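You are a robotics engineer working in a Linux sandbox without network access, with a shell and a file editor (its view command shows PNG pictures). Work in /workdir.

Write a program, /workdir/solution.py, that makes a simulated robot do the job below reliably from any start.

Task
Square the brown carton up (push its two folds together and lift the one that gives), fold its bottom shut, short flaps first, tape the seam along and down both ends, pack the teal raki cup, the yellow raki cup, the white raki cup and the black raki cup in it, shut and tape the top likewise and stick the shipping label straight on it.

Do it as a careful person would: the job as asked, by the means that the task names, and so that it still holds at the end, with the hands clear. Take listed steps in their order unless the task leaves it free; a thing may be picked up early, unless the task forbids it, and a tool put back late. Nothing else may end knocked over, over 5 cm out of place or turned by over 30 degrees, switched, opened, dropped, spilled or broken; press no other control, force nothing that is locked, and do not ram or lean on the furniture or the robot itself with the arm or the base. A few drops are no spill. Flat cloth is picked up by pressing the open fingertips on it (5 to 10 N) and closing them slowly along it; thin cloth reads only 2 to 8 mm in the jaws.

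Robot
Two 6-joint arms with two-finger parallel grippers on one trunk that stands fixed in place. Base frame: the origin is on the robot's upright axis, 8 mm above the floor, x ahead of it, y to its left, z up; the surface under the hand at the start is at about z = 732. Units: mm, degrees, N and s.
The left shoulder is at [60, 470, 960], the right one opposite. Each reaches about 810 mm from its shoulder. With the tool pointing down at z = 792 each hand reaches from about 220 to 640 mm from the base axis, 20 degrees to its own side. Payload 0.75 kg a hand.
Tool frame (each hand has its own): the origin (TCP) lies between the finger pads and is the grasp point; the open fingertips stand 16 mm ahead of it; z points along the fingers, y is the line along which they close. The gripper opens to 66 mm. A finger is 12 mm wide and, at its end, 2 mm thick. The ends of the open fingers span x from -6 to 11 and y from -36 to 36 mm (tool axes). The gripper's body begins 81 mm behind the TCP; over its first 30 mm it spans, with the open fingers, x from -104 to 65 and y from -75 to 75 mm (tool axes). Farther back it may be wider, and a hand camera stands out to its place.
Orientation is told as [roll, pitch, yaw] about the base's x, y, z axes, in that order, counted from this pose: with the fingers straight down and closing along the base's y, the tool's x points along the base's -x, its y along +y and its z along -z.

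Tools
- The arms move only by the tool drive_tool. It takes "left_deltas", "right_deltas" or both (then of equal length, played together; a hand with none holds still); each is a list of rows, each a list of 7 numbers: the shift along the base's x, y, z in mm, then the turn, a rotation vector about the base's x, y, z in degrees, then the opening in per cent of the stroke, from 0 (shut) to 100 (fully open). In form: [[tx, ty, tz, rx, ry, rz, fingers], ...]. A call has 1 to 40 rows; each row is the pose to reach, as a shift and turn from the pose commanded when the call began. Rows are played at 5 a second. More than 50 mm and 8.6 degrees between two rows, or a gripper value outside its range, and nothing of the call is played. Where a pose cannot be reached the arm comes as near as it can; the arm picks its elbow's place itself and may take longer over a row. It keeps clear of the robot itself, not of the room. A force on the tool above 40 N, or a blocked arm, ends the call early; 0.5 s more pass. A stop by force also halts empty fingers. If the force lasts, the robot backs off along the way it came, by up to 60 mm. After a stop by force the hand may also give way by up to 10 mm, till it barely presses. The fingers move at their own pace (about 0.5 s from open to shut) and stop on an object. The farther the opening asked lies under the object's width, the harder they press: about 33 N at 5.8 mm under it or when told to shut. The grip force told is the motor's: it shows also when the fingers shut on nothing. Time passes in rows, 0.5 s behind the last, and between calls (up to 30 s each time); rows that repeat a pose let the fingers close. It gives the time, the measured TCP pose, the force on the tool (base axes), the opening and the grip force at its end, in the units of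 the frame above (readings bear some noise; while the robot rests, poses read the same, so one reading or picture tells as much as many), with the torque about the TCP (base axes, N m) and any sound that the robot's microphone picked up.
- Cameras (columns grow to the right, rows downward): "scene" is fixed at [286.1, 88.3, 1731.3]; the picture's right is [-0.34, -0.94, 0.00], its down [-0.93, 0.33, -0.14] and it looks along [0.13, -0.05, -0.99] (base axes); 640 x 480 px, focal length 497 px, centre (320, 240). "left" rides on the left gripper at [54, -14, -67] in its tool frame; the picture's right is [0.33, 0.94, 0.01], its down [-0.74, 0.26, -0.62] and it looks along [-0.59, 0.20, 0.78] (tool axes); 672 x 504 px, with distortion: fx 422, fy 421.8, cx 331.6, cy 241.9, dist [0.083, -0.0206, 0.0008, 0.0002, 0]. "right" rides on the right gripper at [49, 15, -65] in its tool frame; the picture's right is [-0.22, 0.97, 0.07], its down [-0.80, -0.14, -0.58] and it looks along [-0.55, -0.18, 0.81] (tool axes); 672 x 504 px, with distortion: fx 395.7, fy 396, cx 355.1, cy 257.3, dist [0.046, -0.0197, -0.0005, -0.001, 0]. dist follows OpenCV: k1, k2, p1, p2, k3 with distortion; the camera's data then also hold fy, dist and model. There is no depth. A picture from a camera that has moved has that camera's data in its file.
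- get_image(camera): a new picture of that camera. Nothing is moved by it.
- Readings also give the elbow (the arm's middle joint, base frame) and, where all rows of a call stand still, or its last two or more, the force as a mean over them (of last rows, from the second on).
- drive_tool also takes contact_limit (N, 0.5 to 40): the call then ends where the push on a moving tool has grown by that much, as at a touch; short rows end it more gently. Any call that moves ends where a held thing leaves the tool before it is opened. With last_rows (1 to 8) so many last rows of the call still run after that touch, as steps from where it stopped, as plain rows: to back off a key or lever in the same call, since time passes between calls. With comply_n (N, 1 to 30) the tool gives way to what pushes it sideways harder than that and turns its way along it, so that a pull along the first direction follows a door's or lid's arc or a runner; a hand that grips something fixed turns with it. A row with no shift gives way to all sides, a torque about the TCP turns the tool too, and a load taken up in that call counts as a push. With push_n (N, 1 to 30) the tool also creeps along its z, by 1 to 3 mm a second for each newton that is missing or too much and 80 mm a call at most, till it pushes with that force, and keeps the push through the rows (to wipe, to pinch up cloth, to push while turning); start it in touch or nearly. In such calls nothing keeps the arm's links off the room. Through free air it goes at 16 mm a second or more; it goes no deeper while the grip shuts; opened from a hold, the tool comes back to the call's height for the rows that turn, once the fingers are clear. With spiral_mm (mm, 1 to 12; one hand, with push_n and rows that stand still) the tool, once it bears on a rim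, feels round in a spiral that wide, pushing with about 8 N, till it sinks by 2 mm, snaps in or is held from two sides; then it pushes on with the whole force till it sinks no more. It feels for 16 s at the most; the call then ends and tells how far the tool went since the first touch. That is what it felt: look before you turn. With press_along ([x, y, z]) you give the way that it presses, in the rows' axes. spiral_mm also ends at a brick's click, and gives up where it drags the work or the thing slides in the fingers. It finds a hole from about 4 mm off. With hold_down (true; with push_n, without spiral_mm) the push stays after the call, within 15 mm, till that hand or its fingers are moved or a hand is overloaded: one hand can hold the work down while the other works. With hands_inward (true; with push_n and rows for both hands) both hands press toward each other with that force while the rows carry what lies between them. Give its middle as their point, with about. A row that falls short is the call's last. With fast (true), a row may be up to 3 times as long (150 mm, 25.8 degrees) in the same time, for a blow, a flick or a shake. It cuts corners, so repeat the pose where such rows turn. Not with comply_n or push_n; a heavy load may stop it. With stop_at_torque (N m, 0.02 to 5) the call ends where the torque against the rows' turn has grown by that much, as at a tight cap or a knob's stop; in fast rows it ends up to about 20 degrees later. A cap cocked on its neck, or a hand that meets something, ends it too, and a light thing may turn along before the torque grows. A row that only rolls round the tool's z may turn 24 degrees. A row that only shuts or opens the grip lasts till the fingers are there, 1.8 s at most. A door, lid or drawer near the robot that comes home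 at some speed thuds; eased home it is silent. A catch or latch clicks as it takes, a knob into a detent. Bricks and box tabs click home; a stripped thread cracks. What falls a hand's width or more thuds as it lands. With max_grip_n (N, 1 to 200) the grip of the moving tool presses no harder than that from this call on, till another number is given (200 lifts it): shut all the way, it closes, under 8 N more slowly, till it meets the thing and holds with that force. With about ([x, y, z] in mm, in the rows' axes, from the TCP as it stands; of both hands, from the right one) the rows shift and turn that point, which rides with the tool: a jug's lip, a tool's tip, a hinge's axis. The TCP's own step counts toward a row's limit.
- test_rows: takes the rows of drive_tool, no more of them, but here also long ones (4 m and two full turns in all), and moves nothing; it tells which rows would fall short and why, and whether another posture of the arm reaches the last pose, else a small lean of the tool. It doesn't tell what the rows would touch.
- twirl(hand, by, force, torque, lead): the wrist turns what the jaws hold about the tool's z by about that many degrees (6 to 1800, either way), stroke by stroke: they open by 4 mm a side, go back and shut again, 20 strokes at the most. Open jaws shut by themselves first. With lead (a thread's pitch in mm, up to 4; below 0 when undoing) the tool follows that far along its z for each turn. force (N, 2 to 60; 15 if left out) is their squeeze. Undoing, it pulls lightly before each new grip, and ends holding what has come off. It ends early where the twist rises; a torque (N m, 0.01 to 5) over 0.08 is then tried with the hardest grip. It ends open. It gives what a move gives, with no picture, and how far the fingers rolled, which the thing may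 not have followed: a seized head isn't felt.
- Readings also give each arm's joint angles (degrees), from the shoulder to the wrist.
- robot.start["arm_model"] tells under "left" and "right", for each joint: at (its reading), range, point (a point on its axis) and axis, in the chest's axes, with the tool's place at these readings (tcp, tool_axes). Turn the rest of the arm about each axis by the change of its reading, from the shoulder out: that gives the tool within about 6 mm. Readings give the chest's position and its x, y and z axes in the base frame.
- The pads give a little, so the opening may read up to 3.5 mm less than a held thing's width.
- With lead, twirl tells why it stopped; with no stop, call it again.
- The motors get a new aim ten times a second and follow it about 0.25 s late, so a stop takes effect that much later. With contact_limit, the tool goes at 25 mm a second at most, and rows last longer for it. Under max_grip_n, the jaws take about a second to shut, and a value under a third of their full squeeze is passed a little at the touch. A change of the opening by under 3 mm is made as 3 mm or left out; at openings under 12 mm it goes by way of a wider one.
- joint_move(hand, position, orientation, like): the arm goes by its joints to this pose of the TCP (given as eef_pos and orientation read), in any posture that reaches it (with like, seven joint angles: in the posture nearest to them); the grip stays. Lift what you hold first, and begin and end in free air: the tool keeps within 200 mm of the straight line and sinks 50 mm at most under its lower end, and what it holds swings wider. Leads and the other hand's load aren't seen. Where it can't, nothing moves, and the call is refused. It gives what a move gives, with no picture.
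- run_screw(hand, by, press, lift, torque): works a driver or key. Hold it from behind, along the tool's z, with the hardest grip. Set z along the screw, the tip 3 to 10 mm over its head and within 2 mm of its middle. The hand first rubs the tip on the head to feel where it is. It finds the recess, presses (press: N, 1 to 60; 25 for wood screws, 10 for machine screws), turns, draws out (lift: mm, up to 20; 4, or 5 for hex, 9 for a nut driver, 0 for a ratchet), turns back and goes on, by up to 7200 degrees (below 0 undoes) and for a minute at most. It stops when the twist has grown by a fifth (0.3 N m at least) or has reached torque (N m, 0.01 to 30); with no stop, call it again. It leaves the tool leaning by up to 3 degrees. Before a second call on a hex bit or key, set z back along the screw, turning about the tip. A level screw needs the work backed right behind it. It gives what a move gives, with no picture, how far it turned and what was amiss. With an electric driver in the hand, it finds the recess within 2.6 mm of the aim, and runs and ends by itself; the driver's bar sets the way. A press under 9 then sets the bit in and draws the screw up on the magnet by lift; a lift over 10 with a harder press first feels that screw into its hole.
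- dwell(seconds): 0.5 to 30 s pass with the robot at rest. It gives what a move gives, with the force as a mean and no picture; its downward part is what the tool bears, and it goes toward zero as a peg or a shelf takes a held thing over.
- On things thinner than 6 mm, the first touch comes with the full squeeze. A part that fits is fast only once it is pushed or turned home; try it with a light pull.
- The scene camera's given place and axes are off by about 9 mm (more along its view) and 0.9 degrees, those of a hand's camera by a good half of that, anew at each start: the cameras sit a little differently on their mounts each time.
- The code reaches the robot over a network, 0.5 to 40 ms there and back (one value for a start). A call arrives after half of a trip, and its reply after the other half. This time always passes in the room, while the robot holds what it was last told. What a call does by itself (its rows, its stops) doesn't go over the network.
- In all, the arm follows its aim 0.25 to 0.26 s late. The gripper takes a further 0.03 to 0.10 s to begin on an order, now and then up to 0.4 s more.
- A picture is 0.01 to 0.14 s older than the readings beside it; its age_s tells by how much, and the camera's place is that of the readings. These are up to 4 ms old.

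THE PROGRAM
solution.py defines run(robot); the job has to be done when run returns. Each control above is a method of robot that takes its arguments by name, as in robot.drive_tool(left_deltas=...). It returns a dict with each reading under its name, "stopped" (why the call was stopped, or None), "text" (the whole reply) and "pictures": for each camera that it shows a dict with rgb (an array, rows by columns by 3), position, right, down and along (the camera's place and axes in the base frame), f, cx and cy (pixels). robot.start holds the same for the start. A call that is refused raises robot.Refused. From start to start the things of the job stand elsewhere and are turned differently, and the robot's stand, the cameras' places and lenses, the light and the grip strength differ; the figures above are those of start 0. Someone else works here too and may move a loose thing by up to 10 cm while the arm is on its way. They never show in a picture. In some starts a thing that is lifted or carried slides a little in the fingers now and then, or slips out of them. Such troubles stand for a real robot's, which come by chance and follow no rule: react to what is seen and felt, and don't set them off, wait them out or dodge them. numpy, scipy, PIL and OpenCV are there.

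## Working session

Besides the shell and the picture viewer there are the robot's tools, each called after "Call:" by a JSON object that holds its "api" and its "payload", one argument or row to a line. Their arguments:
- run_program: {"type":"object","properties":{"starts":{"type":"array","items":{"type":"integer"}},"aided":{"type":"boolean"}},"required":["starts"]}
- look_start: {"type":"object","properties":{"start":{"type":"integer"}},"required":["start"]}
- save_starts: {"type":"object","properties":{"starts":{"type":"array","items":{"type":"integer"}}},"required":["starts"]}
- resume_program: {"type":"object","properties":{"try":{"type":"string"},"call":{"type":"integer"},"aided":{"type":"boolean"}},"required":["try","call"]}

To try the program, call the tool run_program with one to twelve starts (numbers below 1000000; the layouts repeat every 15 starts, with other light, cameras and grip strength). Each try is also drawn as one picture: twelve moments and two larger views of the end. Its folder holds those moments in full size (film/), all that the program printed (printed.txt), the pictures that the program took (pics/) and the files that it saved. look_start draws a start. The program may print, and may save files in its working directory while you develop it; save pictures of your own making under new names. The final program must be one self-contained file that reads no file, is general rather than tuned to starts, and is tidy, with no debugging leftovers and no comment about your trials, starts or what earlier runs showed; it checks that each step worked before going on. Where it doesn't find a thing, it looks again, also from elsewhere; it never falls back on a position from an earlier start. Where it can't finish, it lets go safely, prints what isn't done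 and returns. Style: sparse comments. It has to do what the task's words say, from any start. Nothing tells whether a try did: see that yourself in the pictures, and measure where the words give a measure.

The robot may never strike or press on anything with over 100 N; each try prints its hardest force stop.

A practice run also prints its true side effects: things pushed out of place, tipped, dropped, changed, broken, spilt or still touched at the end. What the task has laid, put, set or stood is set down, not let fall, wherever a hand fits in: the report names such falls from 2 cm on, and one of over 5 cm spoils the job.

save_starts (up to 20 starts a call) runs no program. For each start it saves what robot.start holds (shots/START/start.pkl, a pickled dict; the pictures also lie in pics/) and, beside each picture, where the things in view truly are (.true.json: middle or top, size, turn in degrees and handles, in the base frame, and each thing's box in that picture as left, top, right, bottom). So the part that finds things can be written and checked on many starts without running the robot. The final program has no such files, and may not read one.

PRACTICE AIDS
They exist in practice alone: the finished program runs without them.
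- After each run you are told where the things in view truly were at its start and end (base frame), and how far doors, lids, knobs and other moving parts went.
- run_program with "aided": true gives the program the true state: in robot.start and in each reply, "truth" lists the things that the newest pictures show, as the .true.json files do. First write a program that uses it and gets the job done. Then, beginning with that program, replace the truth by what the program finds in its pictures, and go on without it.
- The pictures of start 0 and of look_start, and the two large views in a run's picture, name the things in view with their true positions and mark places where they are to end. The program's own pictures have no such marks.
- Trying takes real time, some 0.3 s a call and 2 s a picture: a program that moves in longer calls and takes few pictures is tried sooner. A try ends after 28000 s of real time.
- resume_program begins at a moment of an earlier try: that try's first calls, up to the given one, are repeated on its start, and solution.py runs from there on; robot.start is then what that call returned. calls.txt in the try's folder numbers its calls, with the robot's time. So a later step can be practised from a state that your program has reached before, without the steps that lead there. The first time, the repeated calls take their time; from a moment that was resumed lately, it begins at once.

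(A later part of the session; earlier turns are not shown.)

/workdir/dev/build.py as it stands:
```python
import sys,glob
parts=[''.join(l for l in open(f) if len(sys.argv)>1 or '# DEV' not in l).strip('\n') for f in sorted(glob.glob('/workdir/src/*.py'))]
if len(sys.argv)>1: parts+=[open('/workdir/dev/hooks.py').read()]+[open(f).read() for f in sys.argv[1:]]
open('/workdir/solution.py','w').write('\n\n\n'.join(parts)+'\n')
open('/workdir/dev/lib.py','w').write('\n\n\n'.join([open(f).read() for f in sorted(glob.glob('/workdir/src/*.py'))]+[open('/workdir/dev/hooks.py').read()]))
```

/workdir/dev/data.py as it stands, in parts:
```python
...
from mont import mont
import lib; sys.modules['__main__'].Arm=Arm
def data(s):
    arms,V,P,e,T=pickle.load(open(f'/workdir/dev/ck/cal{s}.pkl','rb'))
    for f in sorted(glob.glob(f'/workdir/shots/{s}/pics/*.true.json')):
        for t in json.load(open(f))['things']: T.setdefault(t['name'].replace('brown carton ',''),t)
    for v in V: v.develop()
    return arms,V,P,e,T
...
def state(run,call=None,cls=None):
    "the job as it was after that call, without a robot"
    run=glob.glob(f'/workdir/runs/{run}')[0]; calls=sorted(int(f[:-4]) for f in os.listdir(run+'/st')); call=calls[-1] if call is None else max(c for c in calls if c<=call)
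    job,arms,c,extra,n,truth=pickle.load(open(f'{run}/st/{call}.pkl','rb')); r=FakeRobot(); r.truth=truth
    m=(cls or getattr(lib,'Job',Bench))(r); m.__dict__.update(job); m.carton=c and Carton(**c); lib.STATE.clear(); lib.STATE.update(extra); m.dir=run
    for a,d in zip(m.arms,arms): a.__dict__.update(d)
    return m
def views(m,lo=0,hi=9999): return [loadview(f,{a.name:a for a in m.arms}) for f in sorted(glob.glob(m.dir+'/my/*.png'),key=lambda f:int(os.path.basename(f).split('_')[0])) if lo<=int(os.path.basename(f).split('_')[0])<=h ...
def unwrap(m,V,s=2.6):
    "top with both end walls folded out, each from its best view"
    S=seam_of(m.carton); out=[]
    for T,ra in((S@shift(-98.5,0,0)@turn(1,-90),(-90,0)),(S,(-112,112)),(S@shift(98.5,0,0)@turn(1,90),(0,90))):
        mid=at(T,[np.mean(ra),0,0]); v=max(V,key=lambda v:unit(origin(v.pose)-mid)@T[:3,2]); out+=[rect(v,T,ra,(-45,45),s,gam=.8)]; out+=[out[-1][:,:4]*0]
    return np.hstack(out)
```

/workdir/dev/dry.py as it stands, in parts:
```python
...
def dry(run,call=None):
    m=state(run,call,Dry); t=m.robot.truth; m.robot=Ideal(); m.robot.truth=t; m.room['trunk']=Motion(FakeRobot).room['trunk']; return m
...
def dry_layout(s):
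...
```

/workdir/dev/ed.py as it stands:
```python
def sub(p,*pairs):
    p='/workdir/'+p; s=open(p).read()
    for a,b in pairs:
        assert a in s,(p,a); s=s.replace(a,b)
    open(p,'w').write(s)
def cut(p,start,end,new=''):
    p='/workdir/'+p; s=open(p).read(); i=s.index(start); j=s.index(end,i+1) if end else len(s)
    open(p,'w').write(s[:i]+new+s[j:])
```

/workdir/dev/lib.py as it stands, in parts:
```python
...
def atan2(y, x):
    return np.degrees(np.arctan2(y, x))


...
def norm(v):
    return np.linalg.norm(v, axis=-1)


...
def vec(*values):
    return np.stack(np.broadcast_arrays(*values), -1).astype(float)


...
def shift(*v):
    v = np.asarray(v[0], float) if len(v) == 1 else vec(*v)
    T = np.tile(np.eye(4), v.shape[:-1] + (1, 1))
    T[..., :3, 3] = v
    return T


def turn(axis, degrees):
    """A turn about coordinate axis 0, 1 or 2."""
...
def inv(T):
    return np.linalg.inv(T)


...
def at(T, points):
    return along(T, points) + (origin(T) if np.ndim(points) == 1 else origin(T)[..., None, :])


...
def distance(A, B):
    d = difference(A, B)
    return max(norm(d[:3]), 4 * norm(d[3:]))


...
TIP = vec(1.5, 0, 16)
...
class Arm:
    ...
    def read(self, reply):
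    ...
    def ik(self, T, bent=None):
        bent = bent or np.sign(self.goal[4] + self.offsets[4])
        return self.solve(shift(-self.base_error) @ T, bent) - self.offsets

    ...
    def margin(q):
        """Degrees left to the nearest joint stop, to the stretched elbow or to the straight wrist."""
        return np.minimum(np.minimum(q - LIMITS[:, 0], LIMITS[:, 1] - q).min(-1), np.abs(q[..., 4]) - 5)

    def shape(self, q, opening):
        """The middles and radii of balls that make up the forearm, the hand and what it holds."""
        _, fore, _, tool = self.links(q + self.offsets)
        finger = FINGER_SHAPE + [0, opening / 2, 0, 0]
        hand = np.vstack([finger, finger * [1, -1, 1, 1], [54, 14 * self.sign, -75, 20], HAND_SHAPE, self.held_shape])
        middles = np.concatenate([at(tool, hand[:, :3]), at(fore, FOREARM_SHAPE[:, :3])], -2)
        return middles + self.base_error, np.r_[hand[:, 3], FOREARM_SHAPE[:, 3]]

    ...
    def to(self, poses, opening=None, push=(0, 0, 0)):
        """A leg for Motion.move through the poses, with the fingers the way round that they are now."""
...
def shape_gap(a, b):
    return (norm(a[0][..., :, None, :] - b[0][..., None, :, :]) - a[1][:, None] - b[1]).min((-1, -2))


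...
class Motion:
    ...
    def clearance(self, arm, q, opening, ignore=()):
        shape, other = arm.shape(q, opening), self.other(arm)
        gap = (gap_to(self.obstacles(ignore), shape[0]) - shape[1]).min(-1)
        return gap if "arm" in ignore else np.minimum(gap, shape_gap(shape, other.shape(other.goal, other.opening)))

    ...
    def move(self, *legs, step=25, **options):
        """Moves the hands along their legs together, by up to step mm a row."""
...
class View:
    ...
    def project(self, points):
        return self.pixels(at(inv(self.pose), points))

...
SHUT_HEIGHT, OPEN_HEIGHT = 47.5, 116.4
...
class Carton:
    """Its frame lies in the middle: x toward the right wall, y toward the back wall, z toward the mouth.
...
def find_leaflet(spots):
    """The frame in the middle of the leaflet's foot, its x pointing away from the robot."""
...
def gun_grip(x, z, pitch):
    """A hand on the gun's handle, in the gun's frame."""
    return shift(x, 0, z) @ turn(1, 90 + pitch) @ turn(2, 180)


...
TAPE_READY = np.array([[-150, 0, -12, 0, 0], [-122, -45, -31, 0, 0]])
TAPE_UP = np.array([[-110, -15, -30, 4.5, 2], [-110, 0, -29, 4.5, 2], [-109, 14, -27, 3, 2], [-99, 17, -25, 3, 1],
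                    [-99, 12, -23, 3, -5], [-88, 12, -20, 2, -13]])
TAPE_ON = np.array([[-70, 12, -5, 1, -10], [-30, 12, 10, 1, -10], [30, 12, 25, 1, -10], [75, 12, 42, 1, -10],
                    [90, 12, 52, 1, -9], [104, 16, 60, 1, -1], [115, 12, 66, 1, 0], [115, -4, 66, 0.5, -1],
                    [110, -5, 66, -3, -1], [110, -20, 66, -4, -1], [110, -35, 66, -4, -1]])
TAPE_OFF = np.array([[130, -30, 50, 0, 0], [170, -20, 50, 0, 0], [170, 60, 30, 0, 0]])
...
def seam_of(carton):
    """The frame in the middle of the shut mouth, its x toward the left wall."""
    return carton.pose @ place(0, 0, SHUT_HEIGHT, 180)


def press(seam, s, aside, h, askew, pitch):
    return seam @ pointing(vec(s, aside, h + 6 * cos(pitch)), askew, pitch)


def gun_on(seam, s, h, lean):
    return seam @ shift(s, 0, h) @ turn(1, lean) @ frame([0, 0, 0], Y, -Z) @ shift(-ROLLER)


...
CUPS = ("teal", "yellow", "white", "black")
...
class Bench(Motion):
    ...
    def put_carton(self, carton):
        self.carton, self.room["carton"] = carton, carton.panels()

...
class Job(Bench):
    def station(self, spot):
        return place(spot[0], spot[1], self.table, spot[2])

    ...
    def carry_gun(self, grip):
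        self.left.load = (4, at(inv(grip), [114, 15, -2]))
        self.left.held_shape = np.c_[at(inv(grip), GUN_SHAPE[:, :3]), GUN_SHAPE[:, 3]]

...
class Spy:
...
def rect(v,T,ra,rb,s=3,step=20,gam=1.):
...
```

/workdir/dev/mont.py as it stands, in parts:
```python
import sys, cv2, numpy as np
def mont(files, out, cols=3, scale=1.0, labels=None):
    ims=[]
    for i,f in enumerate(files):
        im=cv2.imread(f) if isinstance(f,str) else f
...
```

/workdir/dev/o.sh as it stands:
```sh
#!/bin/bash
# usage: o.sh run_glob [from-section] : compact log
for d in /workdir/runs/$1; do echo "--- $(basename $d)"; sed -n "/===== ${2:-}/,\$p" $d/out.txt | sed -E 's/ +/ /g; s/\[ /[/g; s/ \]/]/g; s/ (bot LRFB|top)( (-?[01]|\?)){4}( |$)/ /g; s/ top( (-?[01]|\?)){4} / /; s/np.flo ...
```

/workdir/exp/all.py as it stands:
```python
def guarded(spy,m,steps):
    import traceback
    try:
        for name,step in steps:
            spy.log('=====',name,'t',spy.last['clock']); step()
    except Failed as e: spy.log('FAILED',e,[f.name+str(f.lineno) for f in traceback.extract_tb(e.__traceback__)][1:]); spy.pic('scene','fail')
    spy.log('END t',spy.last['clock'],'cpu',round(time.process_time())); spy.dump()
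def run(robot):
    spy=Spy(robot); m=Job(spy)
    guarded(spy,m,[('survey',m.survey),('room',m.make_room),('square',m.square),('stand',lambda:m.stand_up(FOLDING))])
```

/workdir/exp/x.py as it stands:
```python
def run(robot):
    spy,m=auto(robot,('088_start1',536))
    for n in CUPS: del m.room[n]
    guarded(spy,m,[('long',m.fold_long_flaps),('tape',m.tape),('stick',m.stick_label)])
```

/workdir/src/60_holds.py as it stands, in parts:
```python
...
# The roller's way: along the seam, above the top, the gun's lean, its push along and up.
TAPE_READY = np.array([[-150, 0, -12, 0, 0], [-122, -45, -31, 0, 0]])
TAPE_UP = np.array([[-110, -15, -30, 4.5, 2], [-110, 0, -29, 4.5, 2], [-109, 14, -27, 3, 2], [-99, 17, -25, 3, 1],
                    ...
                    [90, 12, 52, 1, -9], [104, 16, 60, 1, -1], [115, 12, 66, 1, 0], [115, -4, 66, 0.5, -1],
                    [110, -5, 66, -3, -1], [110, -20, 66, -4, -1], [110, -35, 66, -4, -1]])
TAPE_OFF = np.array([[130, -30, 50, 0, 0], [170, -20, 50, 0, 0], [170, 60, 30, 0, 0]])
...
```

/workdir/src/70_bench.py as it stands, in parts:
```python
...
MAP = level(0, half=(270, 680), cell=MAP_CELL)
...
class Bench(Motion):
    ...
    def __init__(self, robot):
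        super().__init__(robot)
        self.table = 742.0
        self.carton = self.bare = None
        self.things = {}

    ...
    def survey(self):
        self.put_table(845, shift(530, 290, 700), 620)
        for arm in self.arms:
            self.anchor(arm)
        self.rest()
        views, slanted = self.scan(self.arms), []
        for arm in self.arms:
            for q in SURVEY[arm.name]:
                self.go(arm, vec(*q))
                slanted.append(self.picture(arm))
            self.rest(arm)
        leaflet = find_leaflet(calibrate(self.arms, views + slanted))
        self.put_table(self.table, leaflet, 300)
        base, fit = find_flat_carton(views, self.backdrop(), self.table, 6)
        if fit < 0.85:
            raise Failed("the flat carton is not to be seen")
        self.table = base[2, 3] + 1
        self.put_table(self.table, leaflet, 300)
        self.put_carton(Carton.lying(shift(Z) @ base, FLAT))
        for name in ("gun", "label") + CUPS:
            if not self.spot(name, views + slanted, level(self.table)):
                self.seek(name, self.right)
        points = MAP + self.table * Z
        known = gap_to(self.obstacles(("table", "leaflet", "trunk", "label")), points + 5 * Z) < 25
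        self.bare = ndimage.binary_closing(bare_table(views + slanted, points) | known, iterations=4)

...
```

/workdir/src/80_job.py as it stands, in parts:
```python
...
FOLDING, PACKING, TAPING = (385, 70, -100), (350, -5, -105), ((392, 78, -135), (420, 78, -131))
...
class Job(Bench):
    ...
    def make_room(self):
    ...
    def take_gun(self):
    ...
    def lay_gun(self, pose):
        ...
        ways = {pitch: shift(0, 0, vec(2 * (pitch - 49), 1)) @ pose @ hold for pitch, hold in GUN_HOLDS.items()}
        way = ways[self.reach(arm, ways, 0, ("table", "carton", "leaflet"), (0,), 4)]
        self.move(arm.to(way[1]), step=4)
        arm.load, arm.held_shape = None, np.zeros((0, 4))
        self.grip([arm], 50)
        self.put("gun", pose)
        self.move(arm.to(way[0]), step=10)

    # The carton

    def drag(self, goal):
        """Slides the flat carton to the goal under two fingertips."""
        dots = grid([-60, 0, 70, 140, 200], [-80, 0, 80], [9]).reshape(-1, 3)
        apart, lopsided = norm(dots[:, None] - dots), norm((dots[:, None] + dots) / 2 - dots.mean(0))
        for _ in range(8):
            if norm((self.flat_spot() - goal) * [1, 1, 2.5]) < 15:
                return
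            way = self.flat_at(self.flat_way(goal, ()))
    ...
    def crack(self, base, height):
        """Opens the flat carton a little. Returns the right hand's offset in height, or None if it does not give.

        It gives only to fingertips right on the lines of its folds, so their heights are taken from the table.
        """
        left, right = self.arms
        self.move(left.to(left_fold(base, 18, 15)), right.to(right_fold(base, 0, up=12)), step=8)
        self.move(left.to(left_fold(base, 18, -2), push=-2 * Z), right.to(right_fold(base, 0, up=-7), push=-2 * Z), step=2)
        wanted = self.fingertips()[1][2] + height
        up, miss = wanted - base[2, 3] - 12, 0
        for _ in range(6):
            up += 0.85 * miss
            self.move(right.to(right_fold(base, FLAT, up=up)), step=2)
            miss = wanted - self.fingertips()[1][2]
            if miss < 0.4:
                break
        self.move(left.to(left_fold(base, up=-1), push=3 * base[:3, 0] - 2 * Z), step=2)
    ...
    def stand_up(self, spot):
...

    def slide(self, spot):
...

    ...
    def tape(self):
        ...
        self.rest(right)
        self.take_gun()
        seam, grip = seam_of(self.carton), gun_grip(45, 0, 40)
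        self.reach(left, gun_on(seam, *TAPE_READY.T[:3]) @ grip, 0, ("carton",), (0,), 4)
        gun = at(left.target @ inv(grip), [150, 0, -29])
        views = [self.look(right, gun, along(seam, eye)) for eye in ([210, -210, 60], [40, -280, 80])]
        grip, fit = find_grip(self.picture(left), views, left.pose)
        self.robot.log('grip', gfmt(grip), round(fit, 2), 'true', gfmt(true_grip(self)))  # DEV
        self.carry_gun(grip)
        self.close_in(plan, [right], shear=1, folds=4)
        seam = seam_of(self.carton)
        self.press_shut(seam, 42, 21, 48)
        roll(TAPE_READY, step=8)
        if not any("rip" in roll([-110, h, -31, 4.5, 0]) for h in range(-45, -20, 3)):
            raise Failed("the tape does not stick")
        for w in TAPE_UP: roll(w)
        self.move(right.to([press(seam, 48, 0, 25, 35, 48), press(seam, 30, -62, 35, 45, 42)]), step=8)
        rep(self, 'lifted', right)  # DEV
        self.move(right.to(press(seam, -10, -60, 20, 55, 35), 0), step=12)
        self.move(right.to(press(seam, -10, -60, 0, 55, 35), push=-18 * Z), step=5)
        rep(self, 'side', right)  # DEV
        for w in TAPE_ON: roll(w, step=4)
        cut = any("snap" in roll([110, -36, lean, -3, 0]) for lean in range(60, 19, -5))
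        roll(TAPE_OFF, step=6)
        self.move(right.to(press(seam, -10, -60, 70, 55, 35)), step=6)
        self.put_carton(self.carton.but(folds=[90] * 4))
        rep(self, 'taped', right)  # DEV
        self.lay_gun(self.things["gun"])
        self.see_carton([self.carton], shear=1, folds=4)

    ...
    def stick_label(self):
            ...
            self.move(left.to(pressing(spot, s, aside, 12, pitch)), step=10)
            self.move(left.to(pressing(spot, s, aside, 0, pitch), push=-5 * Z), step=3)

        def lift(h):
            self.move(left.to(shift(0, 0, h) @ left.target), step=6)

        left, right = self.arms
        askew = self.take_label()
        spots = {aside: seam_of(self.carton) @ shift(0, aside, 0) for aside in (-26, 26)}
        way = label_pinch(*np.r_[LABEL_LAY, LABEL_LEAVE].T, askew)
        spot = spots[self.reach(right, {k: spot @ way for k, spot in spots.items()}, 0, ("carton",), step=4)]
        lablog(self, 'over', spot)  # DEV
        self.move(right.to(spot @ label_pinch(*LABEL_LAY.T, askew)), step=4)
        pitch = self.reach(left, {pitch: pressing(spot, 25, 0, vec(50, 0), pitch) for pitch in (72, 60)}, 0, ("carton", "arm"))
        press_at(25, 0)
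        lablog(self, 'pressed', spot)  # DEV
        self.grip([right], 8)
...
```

```bash
cd /workdir && dev/o.sh '089_*' long | sed 's/array//g'
```

```text
--- 089_start1
#536 ===== long t 1281.5
#539 pinch 55 top 104 104 -4 -1 [452 53 782][90 0 -99] R e[0 0 -1] F[0 -3 2] w2
#540 long 38 top 104 104 -4 36 [451 52 782][90 0 -100] R e[-2 0 0] F[-3 -2 3] w2
#546 pinch 55 top 85 85 -3 36 [453 53 782][90 0 -99] L e[1 -1 0] F[-4 2 3] w2
#547 long 44 top 86 86 42 37 [452 54 782][90 0 -99] L e[1 0 1] F[1 0 4] w2
#548 turned top 86 86 42 42 [470 27 782][90 0 -131] L e[-2 -2 1] F[-5 1 2] w2 R e[-3 0 0] F[-1 -3 3] w2
#550 long 42 top 86 86 43 42 [475 28 782][90 0 -130] R e[3 -2 -1] F[1 0 0] w2
#553 off top 86 86 43 40 [475 28 782][90 0 -130] R e[0 0 1] F[2 2 -1] w20
#554 long 52 top 87 87 50 40 [474 28 782][90 0 -130] L e[1 0 1] F[3 -1 -1] w2
#559 off top 87 87 52 41 [474 28 782][90 0 -130] L e[-1 -1 2] F[2 -1 -2] w20
#564 pressed top 90 90 90 90 [475 28 782][90 0 -130] R e[-1 1 1] F[1 3 15] w29
#580 carton [422 77 781][0 0 -130] 90 [49 86 49 84] 0.95 off[1.1 -0.2 -0.1 0 -0 0.4] true 90 [48.7 86.7 48.4 86.7]
#580 ===== tape t 1395.9
#585 spot gun 1 [345 454 762][0 0 19] 0.27 [-1.6 0.1 0.4 0.4]
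#587 gun 49 21.7
#599 grip x47 y-1 z3 p46.6 0.59 true x46 y-3 z0 p47.6
#603 close in 0.73
#611 carton [422 75 781][0 0 -130] 89 [49 82 51 83] 0.96 off[1.2 -2.9 -0 0 -0 0.3] true 90 [48.7 86.7 48.4 86.7]
#613 >> right hand out of reach, approached as far as the arm can: row 8 (row 8: the arm would meet the other arm; short by 8 mm and 0 degrees)
#613 FAILED a hand fell short ['tape1724', 'press_shut1697', 'move427', 'play413']
#614 END t 1472.3 cpu 10
```

View /workdir/runs/089_start1/film.png

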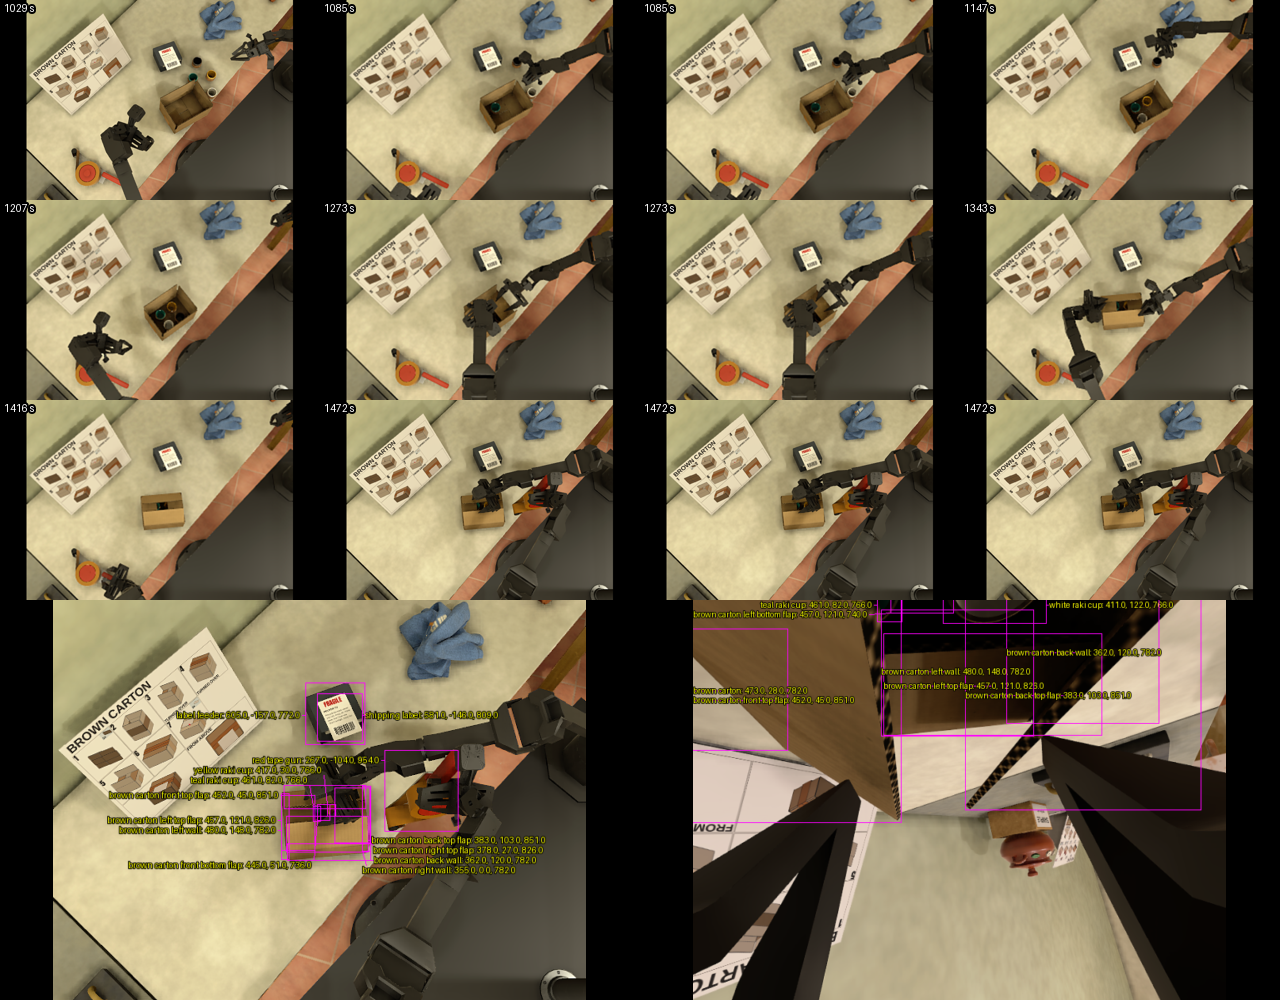

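```bash
cd /workdir && cat > /tmp/t1.py <<'EOF'
exec(open('/workdir/dev/dry.py').read())
def near(m,held=False):
    L,R=m.arms; hs=L.held_shape
    if not held: L.held_shape=np.zeros((0,4))
    a,b=L.shape(L.q,L.width),R.shape(R.q,R.width); L.held_shape=hs
    d=norm(a[0][:,None]-b[0])-a[1][:,None]-b[1]; i,j=np.unravel_index(d.argmin(),d.shape)
    return round(d.min()),at(inv(L.pose),a[0][i]).round(),at(inv(R.pose),b[0][j]).round()
for run,calls in (('084_*',range(322,340,2)),('089_*',(612,613))):
    for c in calls:
        m=state(run,c); print(run,c,near(m),near(m,True)[0],at(inv(seam_of(m.carton))@m.right.pose,TIP).round(),m.left.q.round(),m.right.q.round())
EOF
python3 /tmp/t1.py | sed 's/array//g; s/  */ /g'
```

```text
084_* 322 (20, ([ 2., 13., 10.]), ([ 58., 5., -281.])) 17 [40. 9. 9.] [ 82. 19. 71. -30. 67. 38.] [60. 44. 58. 2. 37. -9.]
084_* 324 (35, ([ 2., 13., 10.]), ([ 56., 20., -280.])) 33 [40. 5. 5.] [ 82. 19. 71. -30. 67. 38.] [ 57. 45. 58. 12. 38. -23.]
084_* 326 (57, ([ 2., 13., 10.]), ([ 54., 43., -272.])) 52 [40. 3. 4.] [ 82. 19. 71. -30. 67. 38.] [ 55. 48. 53. 23. 45. -41.]
084_* 328 (71, ([ -94., -0., -115.]), ([ 108., 86., -345.])) 61 [41. 3. 4.] [ 88. 27. 80. -54. 63. 52.] [ 55. 48. 53. 23. 45. -42.]
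084_* 330 (70, ([ -94., -0., -115.]), ([ 108., 86., -345.])) 60 [41. 3. 4.] [ 88. 26. 80. -54. 64. 51.] [ 55. 48. 53. 23. 45. -42.]
084_* 332 (71, ([ -94., 0., -115.]), ([ 108., 86., -345.])) 60 [41. 3. 4.] [ 88. 26. 80. -54. 64. 50.] [ 55. 48. 53. 23. 45. -42.]
084_* 334 (56, ([ 1., 13., 10.]), ([ 54., 43., -272.])) 38 [41. 3. 4.] [ 87. 23. 76. -50. 67. 44.] [ 55. 48. 53. 23. 45. -42.]
084_* 336 (41, ([ 2., 13., 10.]), ([ 54., 43., -272.])) 16 [41. 3. 4.] [ 83. 18. 78. -47. 65. 41.] [ 55. 48. 53. 23. 45. -42.]
084_* 338 (43, ([ 1., 13., 10.]), ([ 27., 21., -236.])) 21 [41. 3. 4.] [ 80. 14. 83. -43. 59. 42.] [ 55. 48. 53. 23. 45. -42.]
089_* 612 (0, ([ -94., -0., -115.]), ([ 92., 42., -311.])) -21 [42. 0. 90.] [ 77. 34. 60. -32. 64. 42.] [ 53. 47. 52. 15. 44. -28.]
089_* 613 (13, ([-10., 23., -38.]), ([ 54., 28., -279.])) -18 [36. 0. 43.] [ 77. 34. 60. -32. 64. 42.] [ 53. 48. 56. 17. 39. -30.]
```

```bash
cd /workdir && cat > dev/tapeplan.py <<'EOF'
exec(open('/workdir/dev/dry.py').read())
m=dry_layout(1); L,R=m.arms
for n in CUPS+('gun','label','leaflet'): del m.room[n]
def ev(st,sealed,gp,pitch=48,stag=21,wait=(-150,60,0,-12),sp=42):
    c=Carton(m.station(st)@shift(0,0,47.5 if sealed else OPEN_HEIGHT),90,[90]*4,sealed); m.put_carton(c); seam=seam_of(c)
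    grip=gun_grip(46,0,gp); m.carry_gun(grip)
    def ql(w): return L.ik(gun_on(seam,*w.T[:3])@grip,1)
    def gap(a,b,o): return shape_gap(L.shape(a,22),R.shape(b,o)).min()
    qw=L.ik(gun_on(seam@shift(0,wait[1],0),wait[0],*wait[2:])@grip,1)
    qr=R.ik(press(seam,sp,0,vec(85,40,0),atan2(stag,62),pitch),1); qp=R.ik(press(seam,sp,0,0,atan2(stag,28),pitch),1)
    qs=R.ik(press(seam,-10,-60,0,55,35),1)
    up=ql(np.r_[TAPE_READY,[[-110,-45,-31,0,0]],TAPE_UP]); on=ql(np.r_[TAPE_UP[-1:],TAPE_ON,[[110,-36,25,0,0]],TAPE_OFF]); al=np.r_[up,on,qw[None]]
    return np.round([gap(qw,qr,66),gap(up,qp,35),gap(on,qs,0),L.margin(al).min(),R.margin(np.r_[qr,[qp,qs]]).min(),m.clearance(L,up,22,('carton','arm')).min(),m.clearance(L,on,22,('carton','arm')).min(),m.clearance(L,qw,22,('arm',)).min()])
if __name__=='__main__':
  print('wait up on | marginL marginR | clear up on wait')
  for sealed,sts in ((False,[(392,78,-135),(400,85,-138)]),(True,[(420,78,-131),(420,78,-135),(420,90,-135),(420,78,-139),(410,90,-135),(430,70,-139),(420,95,-139)])):
    for st in sts: print(sealed,st,*[ev(st,sealed,gp).astype(int) for gp in (36,49)])
EOF
python3 dev/tapeplan.py
```

```text
wait up on | marginL marginR | clear up on wait
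False (392, 78, -135) [ 70  25  36  24  23  18 102  32] [ 70  25  36  30  23  18 102  32]
False (400, 85, -138) [ 75  25  36  17  21  17 102  32] [ 75  25  36  26  21  17 102  32]
True (420, 78, -131) [47  4 36 18 12 19 39 24] [57 25 36 18 12 19 39 24]
True (420, 78, -135) [57 24 36 11 14  6 39 20] [67 25 36 18 14  6 39 20]
True (420, 90, -135) [62 25 36 11 11  6 39 20] [68 25 36 18 11  6 39 20]
True (420, 78, -139) [68 25 36 -3 15 -6 39 18] [75 25 36 14 15 -6 39 18]
True (410, 90, -135) [62 25 36 14 13 -4 39 17] [69 25 36 17 13 -4 39 17]
True (430, 70, -139) [65 25 36 -8 15  4 39 21] [72 25 36 12 15  4 39 21]
True (420, 95, -139) [74 25 36 -1 11 -6 39 18] [76 25 36 14 11 -6 39 18]
```

```bash
cd /workdir && cat > /tmp/e.py <<'EOF'
import sys; sys.path.insert(0,'/workdir/dev')
from ed import *
sub('src/80_job.py',('(420, 78, -131)','(422, 78, -134)'),('''        self.carry_gun(grip)
        self.close_in''','''        self.carry_gun(grip)
        self.move(left.to(shift(60 * seam[:3, 1]) @ left.target), step=8)
        self.close_in'''))
EOF
python3 /tmp/e.py; python3 dev/build.py exp/x.py
```

```text
(no output)
```

Call:
{"api": "resume_program", "payload": {
  "try": "088_start1",
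  "call": 536,
  "aided": true
}}

```text
start 1: the program ran to its end; ended at 1717 s after 179 calls; force stops 0; side effects: none; picture: runs/090_start1/film.png
truly, at the start (base frame, mm): teal raki cup middle [432.0, -163.0, 759.0], turned 63.0 degrees; brown carton inside top [460.0, 289.0, 808.0], turned -108.0 degrees; yellow raki cup middle [378.0, 8.0, 759.0], turned -8.0 degrees; white raki cup middle [311.0, -171.0, 759.0], turned 150.0 degrees; black raki cup middle [465.0, -69.0, 759.0], turned 8.0 degrees; shipping label middle [581.0, -146.0, 809.0], turned -113.0 degrees; label feeder middle [605.0, -157.0, 772.0], turned -113.0 degrees; brown carton back bottom flap middle [378.0, 168.0, 745.0], turned to 0.0 degrees (shut 90.0, open 0.0); brown carton right bottom flap middle [374.0, 143.0, 738.0], turned to -0.0 degrees (shut 90.0, open 0.0); brown carton right wall middle [448.0, 119.0, 738.0], turned to 2.0 degrees (shut 90.0, open 0.0); brown carton right top flap middle [522.0, 96.0, 738.0], turned to -0.0 degrees (shut 90.0, open 0.0); brown carton back wall middle [456.0, 143.0, 745.0], turned to 178.0 degrees (shut 90.0, open 0.0); brown carton back top flap middle [533.0, 119.0, 745.0], turned to 0.0 degrees (shut 90.0, open 0.0); brown carton front bottom flap middle [421.0, 301.0, 736.0], turned to 0.0 degrees (shut 90.0, open 0.0); brown carton left bottom flap middle [432.0, 324.0, 742.0], turned to 0.0 degrees (shut 90.0, open 0.0); brown carton left wall middle [506.0, 301.0, 742.0], turned to 2.0 degrees (shut 90.0, open 0.0)
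truly, at the end (base frame, mm): brown carton middle [472.0, 23.0, 782.0], turned -134.0 degrees; shipping label middle [436.0, 56.0, 829.0], turned -43.0 degrees; brown carton back top flap middle [394.0, 97.0, 827.0], turned to 90.2 degrees (shut 90.0, open 0.0); brown carton front top flap middle [446.0, 47.0, 827.0], turned to 90.2 degrees (shut 90.0, open 0.0); brown carton left top flap middle [462.0, 116.0, 824.0], turned to 89.9 degrees (shut 90.0, open 0.0); brown carton back wall middle [368.0, 121.0, 782.0], turned to 90.3 degrees (shut 90.0, open 0.0); brown carton left wall middle [487.0, 142.0, 782.0], turned to 89.7 degrees (shut 90.0, open 0.0); label feeder middle [605.0, -157.0, 772.0], turned -113.0 degrees; blue t-shirt middle [566.0, -540.0, 761.0], its own corners (two of the hem, then the upper outer ends) [[512.0, -567.0, 740.0], [535.0, -519.0, 736.0], [577.0, -573.0, 735.0], [555.0, -395.0, 741.0]], the middle of its top edge [603.0, -500.0, 736.0], 20% lying open
truly, parts that move: brown carton back bottom flap turns from 90 (shut) to 0 (open) degrees: 0 at the start, 0 to 90 on the way, 90 at the end; brown carton right bottom flap turns from 90 (shut) to 0 (open) degrees: -0 at the start, -0 to 89.7 on the way, 89.7 at the end; brown carton right wall turns from 90 (shut) to 0 (open) degrees: 2 at the start, 2 to 89.9 on the way, 89.7 at the end; brown carton right top flap turns from 90 (shut) to 0 (open) degrees: -0 at the start, -0 to 104.3 on the way, 89.9 at the end; brown carton back wall turns from 90 (shut) to 0 (open) degrees: 178 at the start, 90.1 to 178 on the way, 90.3 at the end; brown carton back top flap turns from 90 (shut) to 0 (open) degrees: 0 at the start, -1.1 to 90.3 on the way, 90.2 at the end; brown carton front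 bottom flap turns from 90 (shut) to 0 (open) degrees: 0 at the start, 0 to 90 on the way, 90 at the end; brown carton left bottom flap turns from 90 (shut) to 0 (open) degrees: 0 at the start, 0 to 89.7 on the way, 89.7 at the end
```

```bash
cd /workdir && dev/o.sh '090_*' tape | sed 's/array//g'
```

```text
--- 090_start1
#581 ===== tape t 1397.9
#586 spot gun 1 [345 454 762][0 0 19] 0.27 [-1.5 0 0.4 0.4]
#588 gun 49 21.7
#600 grip x48 y-1 z3 p46.5 0.58 true x46 y-3 z0 p47.0
#605 close in 0.73
#613 carton [424 77 781][0 0 -133] 89 [49 92 51 94] 0.96 off[1.5 -2.5 0.1 0 -0 0.3] true 90 [48.7 86.7 48.5 86.7]
#619 pressed top 90 90 90 90 [473 25 782][90 0 -134] R e[-4 1 0] F[-5 -4 17] w35
#620 -122 -45 -31 [-122 2 -47] true [-121 3 -48] lean-32 F [-1 4 -3] [422 79 -134 90 90]
(rip) #621 -110 -45 -31 [-107 -3 -45] true [-110 -0 -50] lean-29 F [-3 -8 -5] [423 79 -133 90 90]
(snap, rip) #622 -110 -15 -30 [-103 -4 -14] true [-110 -3 -21] lean-28 F [-3 -3 -6] [423 79 -133 90 90]
(rip) #623 -110 0 -29 [-103 -3 2] true [-111 -5 -6] lean-26 F [-3 -3 -6] [423 79 -133 90 90]
#624 -109 14 -27 [-86 -6 19] true [-93 -6 12] lean-26 F [1 -3 -4] [423 79 -133 90 90]
#625 -99 17 -25 [-77 -3 18] true [-82 -3 13] lean-25 F [1 -4 -5] [423 79 -133 90 90]
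(rip) #626 -99 12 -23 [-81 -4 14] true [-80 -3 13] lean-25 F [-0 -3 1] [423 79 -133 90 90]
(rip) #627 -88 12 -20 [-79 2 7] true [-70 -2 13] lean-25 F [-1 -4 5] [423 79 -133 90 90]
#628 lifted top 90 90 90 90 [473 25 782][90 0 -133] R e[1 -1 3] F[2 2 -1] w35
#630 side top 90 90 90 90 [473 25 782][90 0 -133] R e[-1 -2 1] F[-1 0 16] w0
(rip) #631 -70 12 -5 [-66 -0 10] true [-55 -1 13] lean-10 F [-0 -2 4] [423 79 -133 90 90]
(rip, rip) #632 -30 12 10 [-27 -2 13] true [-20 -1 12] lean7 F [1 -2 6] [423 79 -133 90 90]
(rip, rip, rip) #633 30 12 25 [32 -1 12] true [31 0 12] lean25 F [-2 -1 4] [423 79 -133 90 90]
(rip, rip, rip) #634 75 12 42 [78 2 9] true [74 1 12] lean43 F [-2 0 4] [423 79 -133 90 90]
(rip) #635 90 12 52 [94 3 8] true [89 5 11] lean53 F [-4 -0 2] [423 79 -133 90 90]
#636 104 16 60 [112 1 13] true [110 2 13] lean60 F [-2 0 -4] [423 79 -133 90 90]
#637 115 12 66 [122 1 10] true [121 3 9] lean65 F [-3 -0 -4] [423 79 -133 90 90]
#638 115 -4 66 [122 2 -9] true [121 3 -10] lean65 F [0 1 -3] [423 79 -133 90 90]
(rip) #639 110 -5 66 [111 -2 -10] true [112 0 -13] lean64 F [6 3 -5] [422 79 -133 90 90]
(rip) #640 110 -20 66 [108 -2 -25] true [113 -2 -33] lean62 F [4 5 -3] [422 79 -133 90 90]
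(rip, snap, rip) #641 110 -35 66 [107 -1 -41] true [112 -4 -49] lean62 F [2 5 -3] [422 79 -133 90 90]
#642 110 -36 60 [106 -2 -38] true [112 -4 -45] lean56 F [5 2 -5] [422 79 -133 90 90]
#643 110 -36 55 [106 -2 -38] true [113 -4 -46] lean51 F [6 2 -5] [422 79 -133 90 90]
#644 110 -36 50 [105 -1 -38] true [112 -3 -44] lean47 F [5 2 -6] [422 79 -133 90 90]
#645 110 -36 45 [105 -1 -38] true [112 -4 -43] lean41 F [6 2 -6] [422 79 -133 90 90]
(snap) #646 110 -36 40 [106 -1 -37] true [115 -3 -42] lean36 F [6 1 -6] [422 79 -133 90 90]
#647 170 60 30 [171 1 60] true [181 -3 57] lean26 F [1 -0 -4] [422 79 -133 90 90]
#648 taped top 90 90 90 90 [472 25 782][90 0 -133] R e[1 -1 1] F[0 -1 -2] w0
#668 carton [423 79 781][0 0 -133] 89 [89 92 91 90] 0.96 off[1 -0 0.1 0 -0 0.7] true 90 [90.3 89.9 90.3 89.9]
#668 ===== stick t 1608.3
#673 spot label 1 [590 -144 808][0 0 -23] 0.35 [5.2 -1.5 0.4 0.1]
#677 pinched (([-9., 12., 51]), False, (-1.1), 0) 0.3
#681 peeled 20 15 (([-9., -12., 51]), False, (-1.1), 35) 0.0
#687 over (([-6., -13., 53]), ([-4., 2., 61]), (-0.4), 26) 0.0
#693 pressed (([-6., 16., 50]), ([-2., 2., 9]), (-0.4), 1) 0.0
#715 done (([92., 571., 237]), ([-3., 1., -0]), (-0.4), 0) 65.8
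#715 END t 1716.7 cpu 14
```

View /workdir/runs/090_start1/film.png

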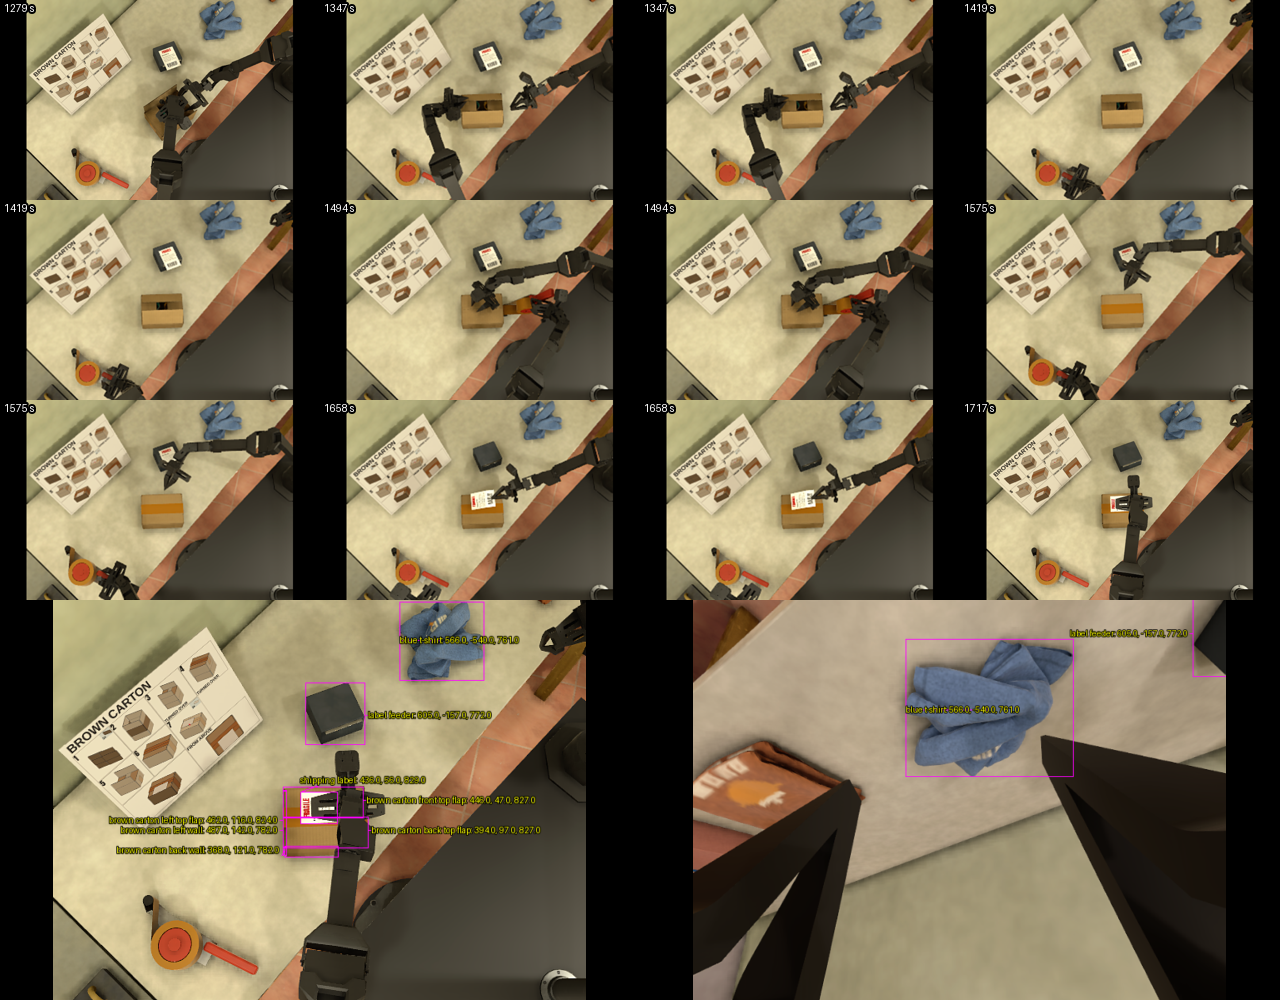

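```bash
cd /workdir && cat > /tmp/t1.py <<'EOF'
exec(open('/workdir/dev/dry.py').read())
m=state('090_*',668); V=views(m,650,668); a=unwrap(m,V)
m=state('084_*'); V2=views(m,362,379); b=unwrap(m,V2)
c=np.hstack([cv2.resize(v.rgb[:,:,::-1],None,fx=.5,fy=.5) for v in V]); w=max(a.shape[1],c.shape[1])
cv2.imwrite('/workdir/view/a.png',np.vstack([np.pad(i,((0,4),(0,w-i.shape[1]),(0,0))) for i in (a,b,c)]))
EOF
python3 /tmp/t1.py
```

```text
(no output)
```

View /workdir/view/a.png

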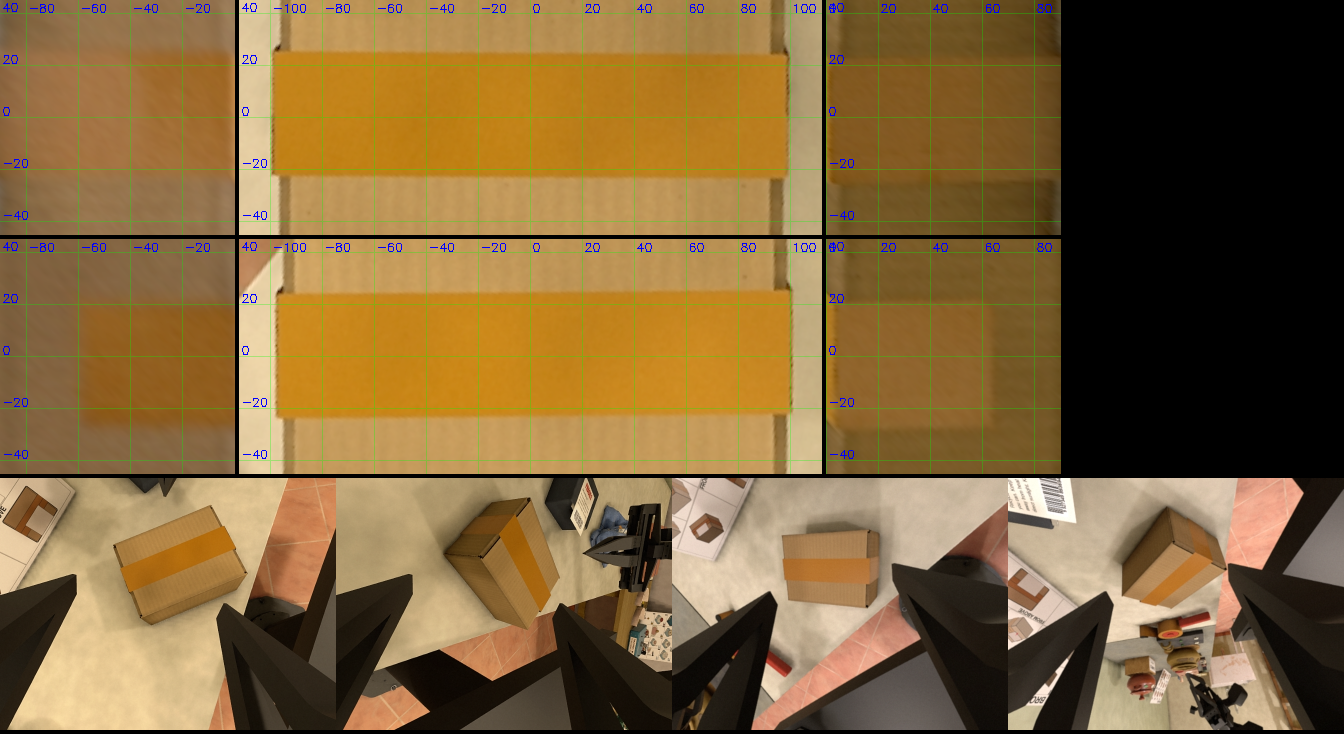

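```bash
cd /workdir
cat > /tmp/t1.py <<'EOF'
exec(open('/workdir/dev/data.py').read())
best=None
for s in (0,1,3,7):
    arms,V,P,e,T=data(s); lf=find_leaflet(P)@turn(1,-54)@turn(2,-90)
    mid=at(lf,[0,200,0])
    for v in V:
        px=v.project(at(lf,[[-150,80,0],[150,80,0],[150,300,0],[-150,300,0]]))
        if (px>0).all() and (px<[672,504]).all():
            a=cv2.contourArea(np.float32(px))
            if best is None or a>best[0]: best=(a,v,lf)
cv2.imwrite('/workdir/view/a.png',rect(best[1],best[2],(-250,250),(30,400),2.4,step=1000))
EOF
python3 /tmp/t1.py; ls view | head -50
```

```text
a.png
b.png
```

View /workdir/view/a.png

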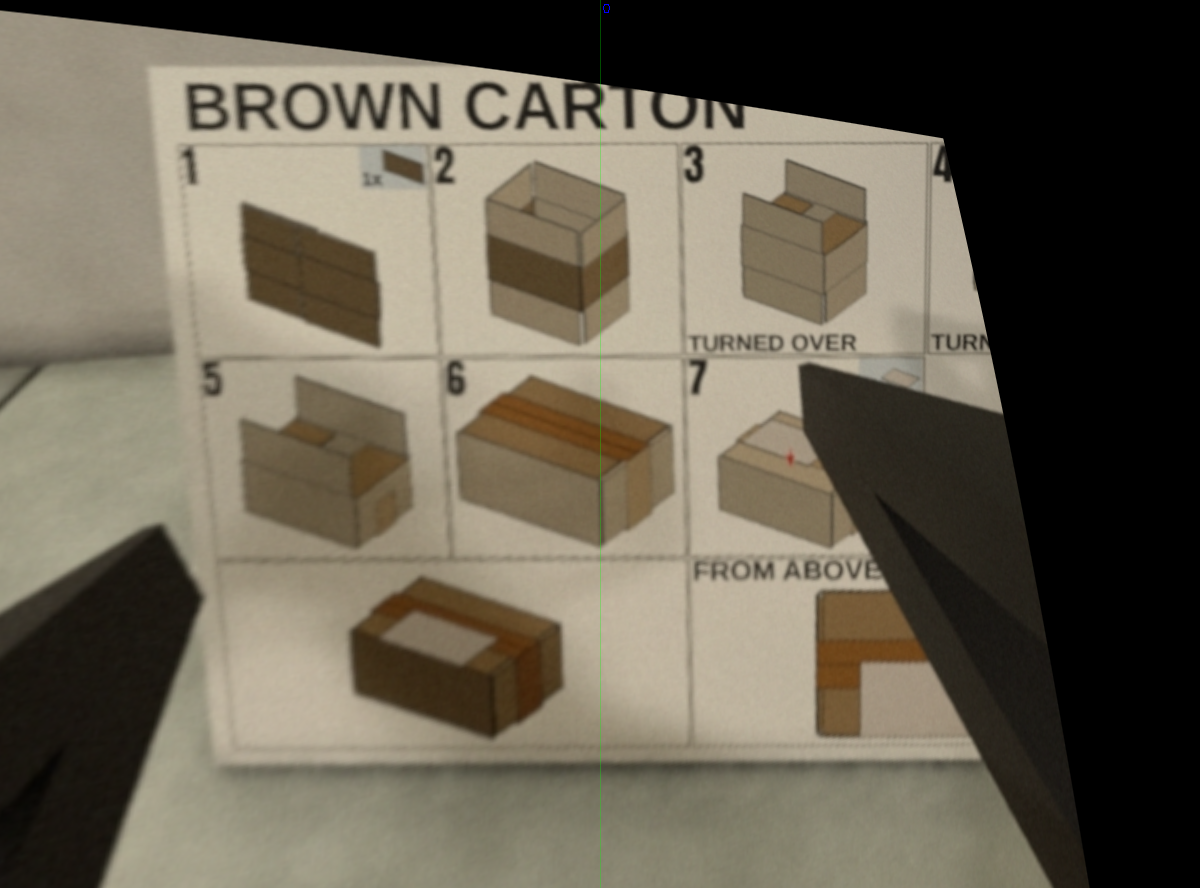

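```bash
cd /workdir && cat > /tmp/e.py <<'EOF'
import sys; sys.path.insert(0,'/workdir/dev')
from ed import *
sub('src/80_job.py',('for aside in (-26, 26)','for aside in (-31, 31)'),('range(-45, -20, 3)','range(-39, -20, 3)'),('[110, -36, lean, -3, 0]','[110, -32, lean, -3, 0]'),
('''        left, right = self.arms
        way, ways = self.close_in''','''        left, right = self.arms
        STATE['top'] = True  # DEV
        self.put_carton(Carton(self.carton.pose @ turn(0, 180), 90, sealed=True))
        way, ways = self.close_in'''),
('''    # The carton
''','''    def return_gun(self):
        if distance(self.things["gun"], self.gun_home) > 30:
            self.take_gun()
            self.lay_gun(self.gun_home)

    # The carton
'''))
sub('src/70_bench.py',('''        points = MAP + self.table * Z
''','''        self.gun_home = self.things["gun"]
        points = MAP + self.table * Z
'''),('self.carton = self.bare = None','self.carton = self.bare = self.gun_home = None'))
sub('src/60_holds.py',('[-122, -45, -31, 0, 0]','[-122, -39, -31, 0, 0]'),('[110, -20, 66, -4, -1], [110, -35, 66, -4, -1]','[110, -18, 66, -4, -1], [110, -30, 66, -4, -1]'))
open('/workdir/src/90_run.py','w').write('''
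def steps(job):
    shut = [("crease", job.crease_short_flaps), ("hold", job.hold_short_flaps), ("long", job.fold_long_flaps), ("tape", job.tape)]
    return [("survey", job.survey), ("room", job.make_room), ("square", job.square), ("stand", lambda: job.stand_up(FOLDING)),
            *shut, ("lay", job.lay_down), ("up", lambda: job.stand_up(PACKING)), ("pack", job.pack), ("slide", lambda: job.slide(FOLDING)),
            *[(name + "2", step) for name, step in shut], ("label", job.stick_label), ("home", job.return_gun), ("rest", job.rest)]
''')
open('/workdir/exp/all.py','w').write('''def run(robot):
    spy=Spy(robot); m=Job(spy)
    guarded(spy,m,steps(m))
''')
EOF
python3 /tmp/e.py; grep -n "def dab" -A5 src/60_holds.py; python3 dev/build.py exp/all.py; cat > dev/s.sh <<'EOF'
#!/bin/bash
# one line per try: last section, failure, stops
for d in /workdir/runs/$1; do echo "$(basename $d): $(grep ===== $d/out.txt | tail -1 | cut -d' ' -f1,3) $(grep -E 'FAILED|RETRY' $d/out.txt | cut -c1-260) $(grep END $d/out.txt)"; grep '>>' $d/out.txt | grep -vE '>> heard: (rip|snap|, )*$' | cut -c1-170 | head -${2:-4}; grep -A30 Traceback $d/printed.txt | tail -4; done
EOF
chmod +x dev/s.sh; cat > /tmp/t1.py <<'EOF'
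exec(open('/workdir/dev/dry.py').read())
old=lib.dab
for s in range(15):
    m=dry_layout(s); out=[]
    mv=m.move
    def move(*legs,**k):
        if sys._getframe(1).f_code.co_name=='drag' and k.get('step')==8: out.append([(int(np.degrees(np.arcsin(-l.poses[:,2,2])).min())) for l in legs])
        return mv(*legs,**k)
    m.move=move
    try: m.make_room()
    except Failed as e: print(e)
    print(s,out)
EOF
python3 /tmp/t1.py
```

```text
43:def dab(arm, points):
44-    """The fingertips on the points, as steeply as the arm can reach them."""
45-    out = (points - arm.shoulder)[..., :2]
46-    return pointing(points, atan2(out[..., 1], out[..., 0]), np.interp(norm(out), [590, 650, 700, 750], [78, 63, 51, 37]))
47-
48-
  tight right drag 0   6j1@1 
0 [[78, 54]]
  tight right drag 0   6j1@1 
1 [[78, 55]]
  tight left drag 0   6sg4  
  tight right drag 0   5j1@1 
  tight left drag 0   6sg1  
2 [[78, 53], [78, 67]]
3 [[78, 72]]
4 [[78, 78]]
  tight right drag 0   4j1@1 
5 [[78, 48]]
  tight right approach 40   5bla1 
6 [[78, 61]]
7 [[78, 78]]
8 [[78, 58]]
9 [[78, 78]]
10 [[78, 59]]
11 [[78, 57]]
12 [[78, 65]]
  tight right drag 0   5j1@1 
13 [[78, 51]]
14 [[78, 78]]
```

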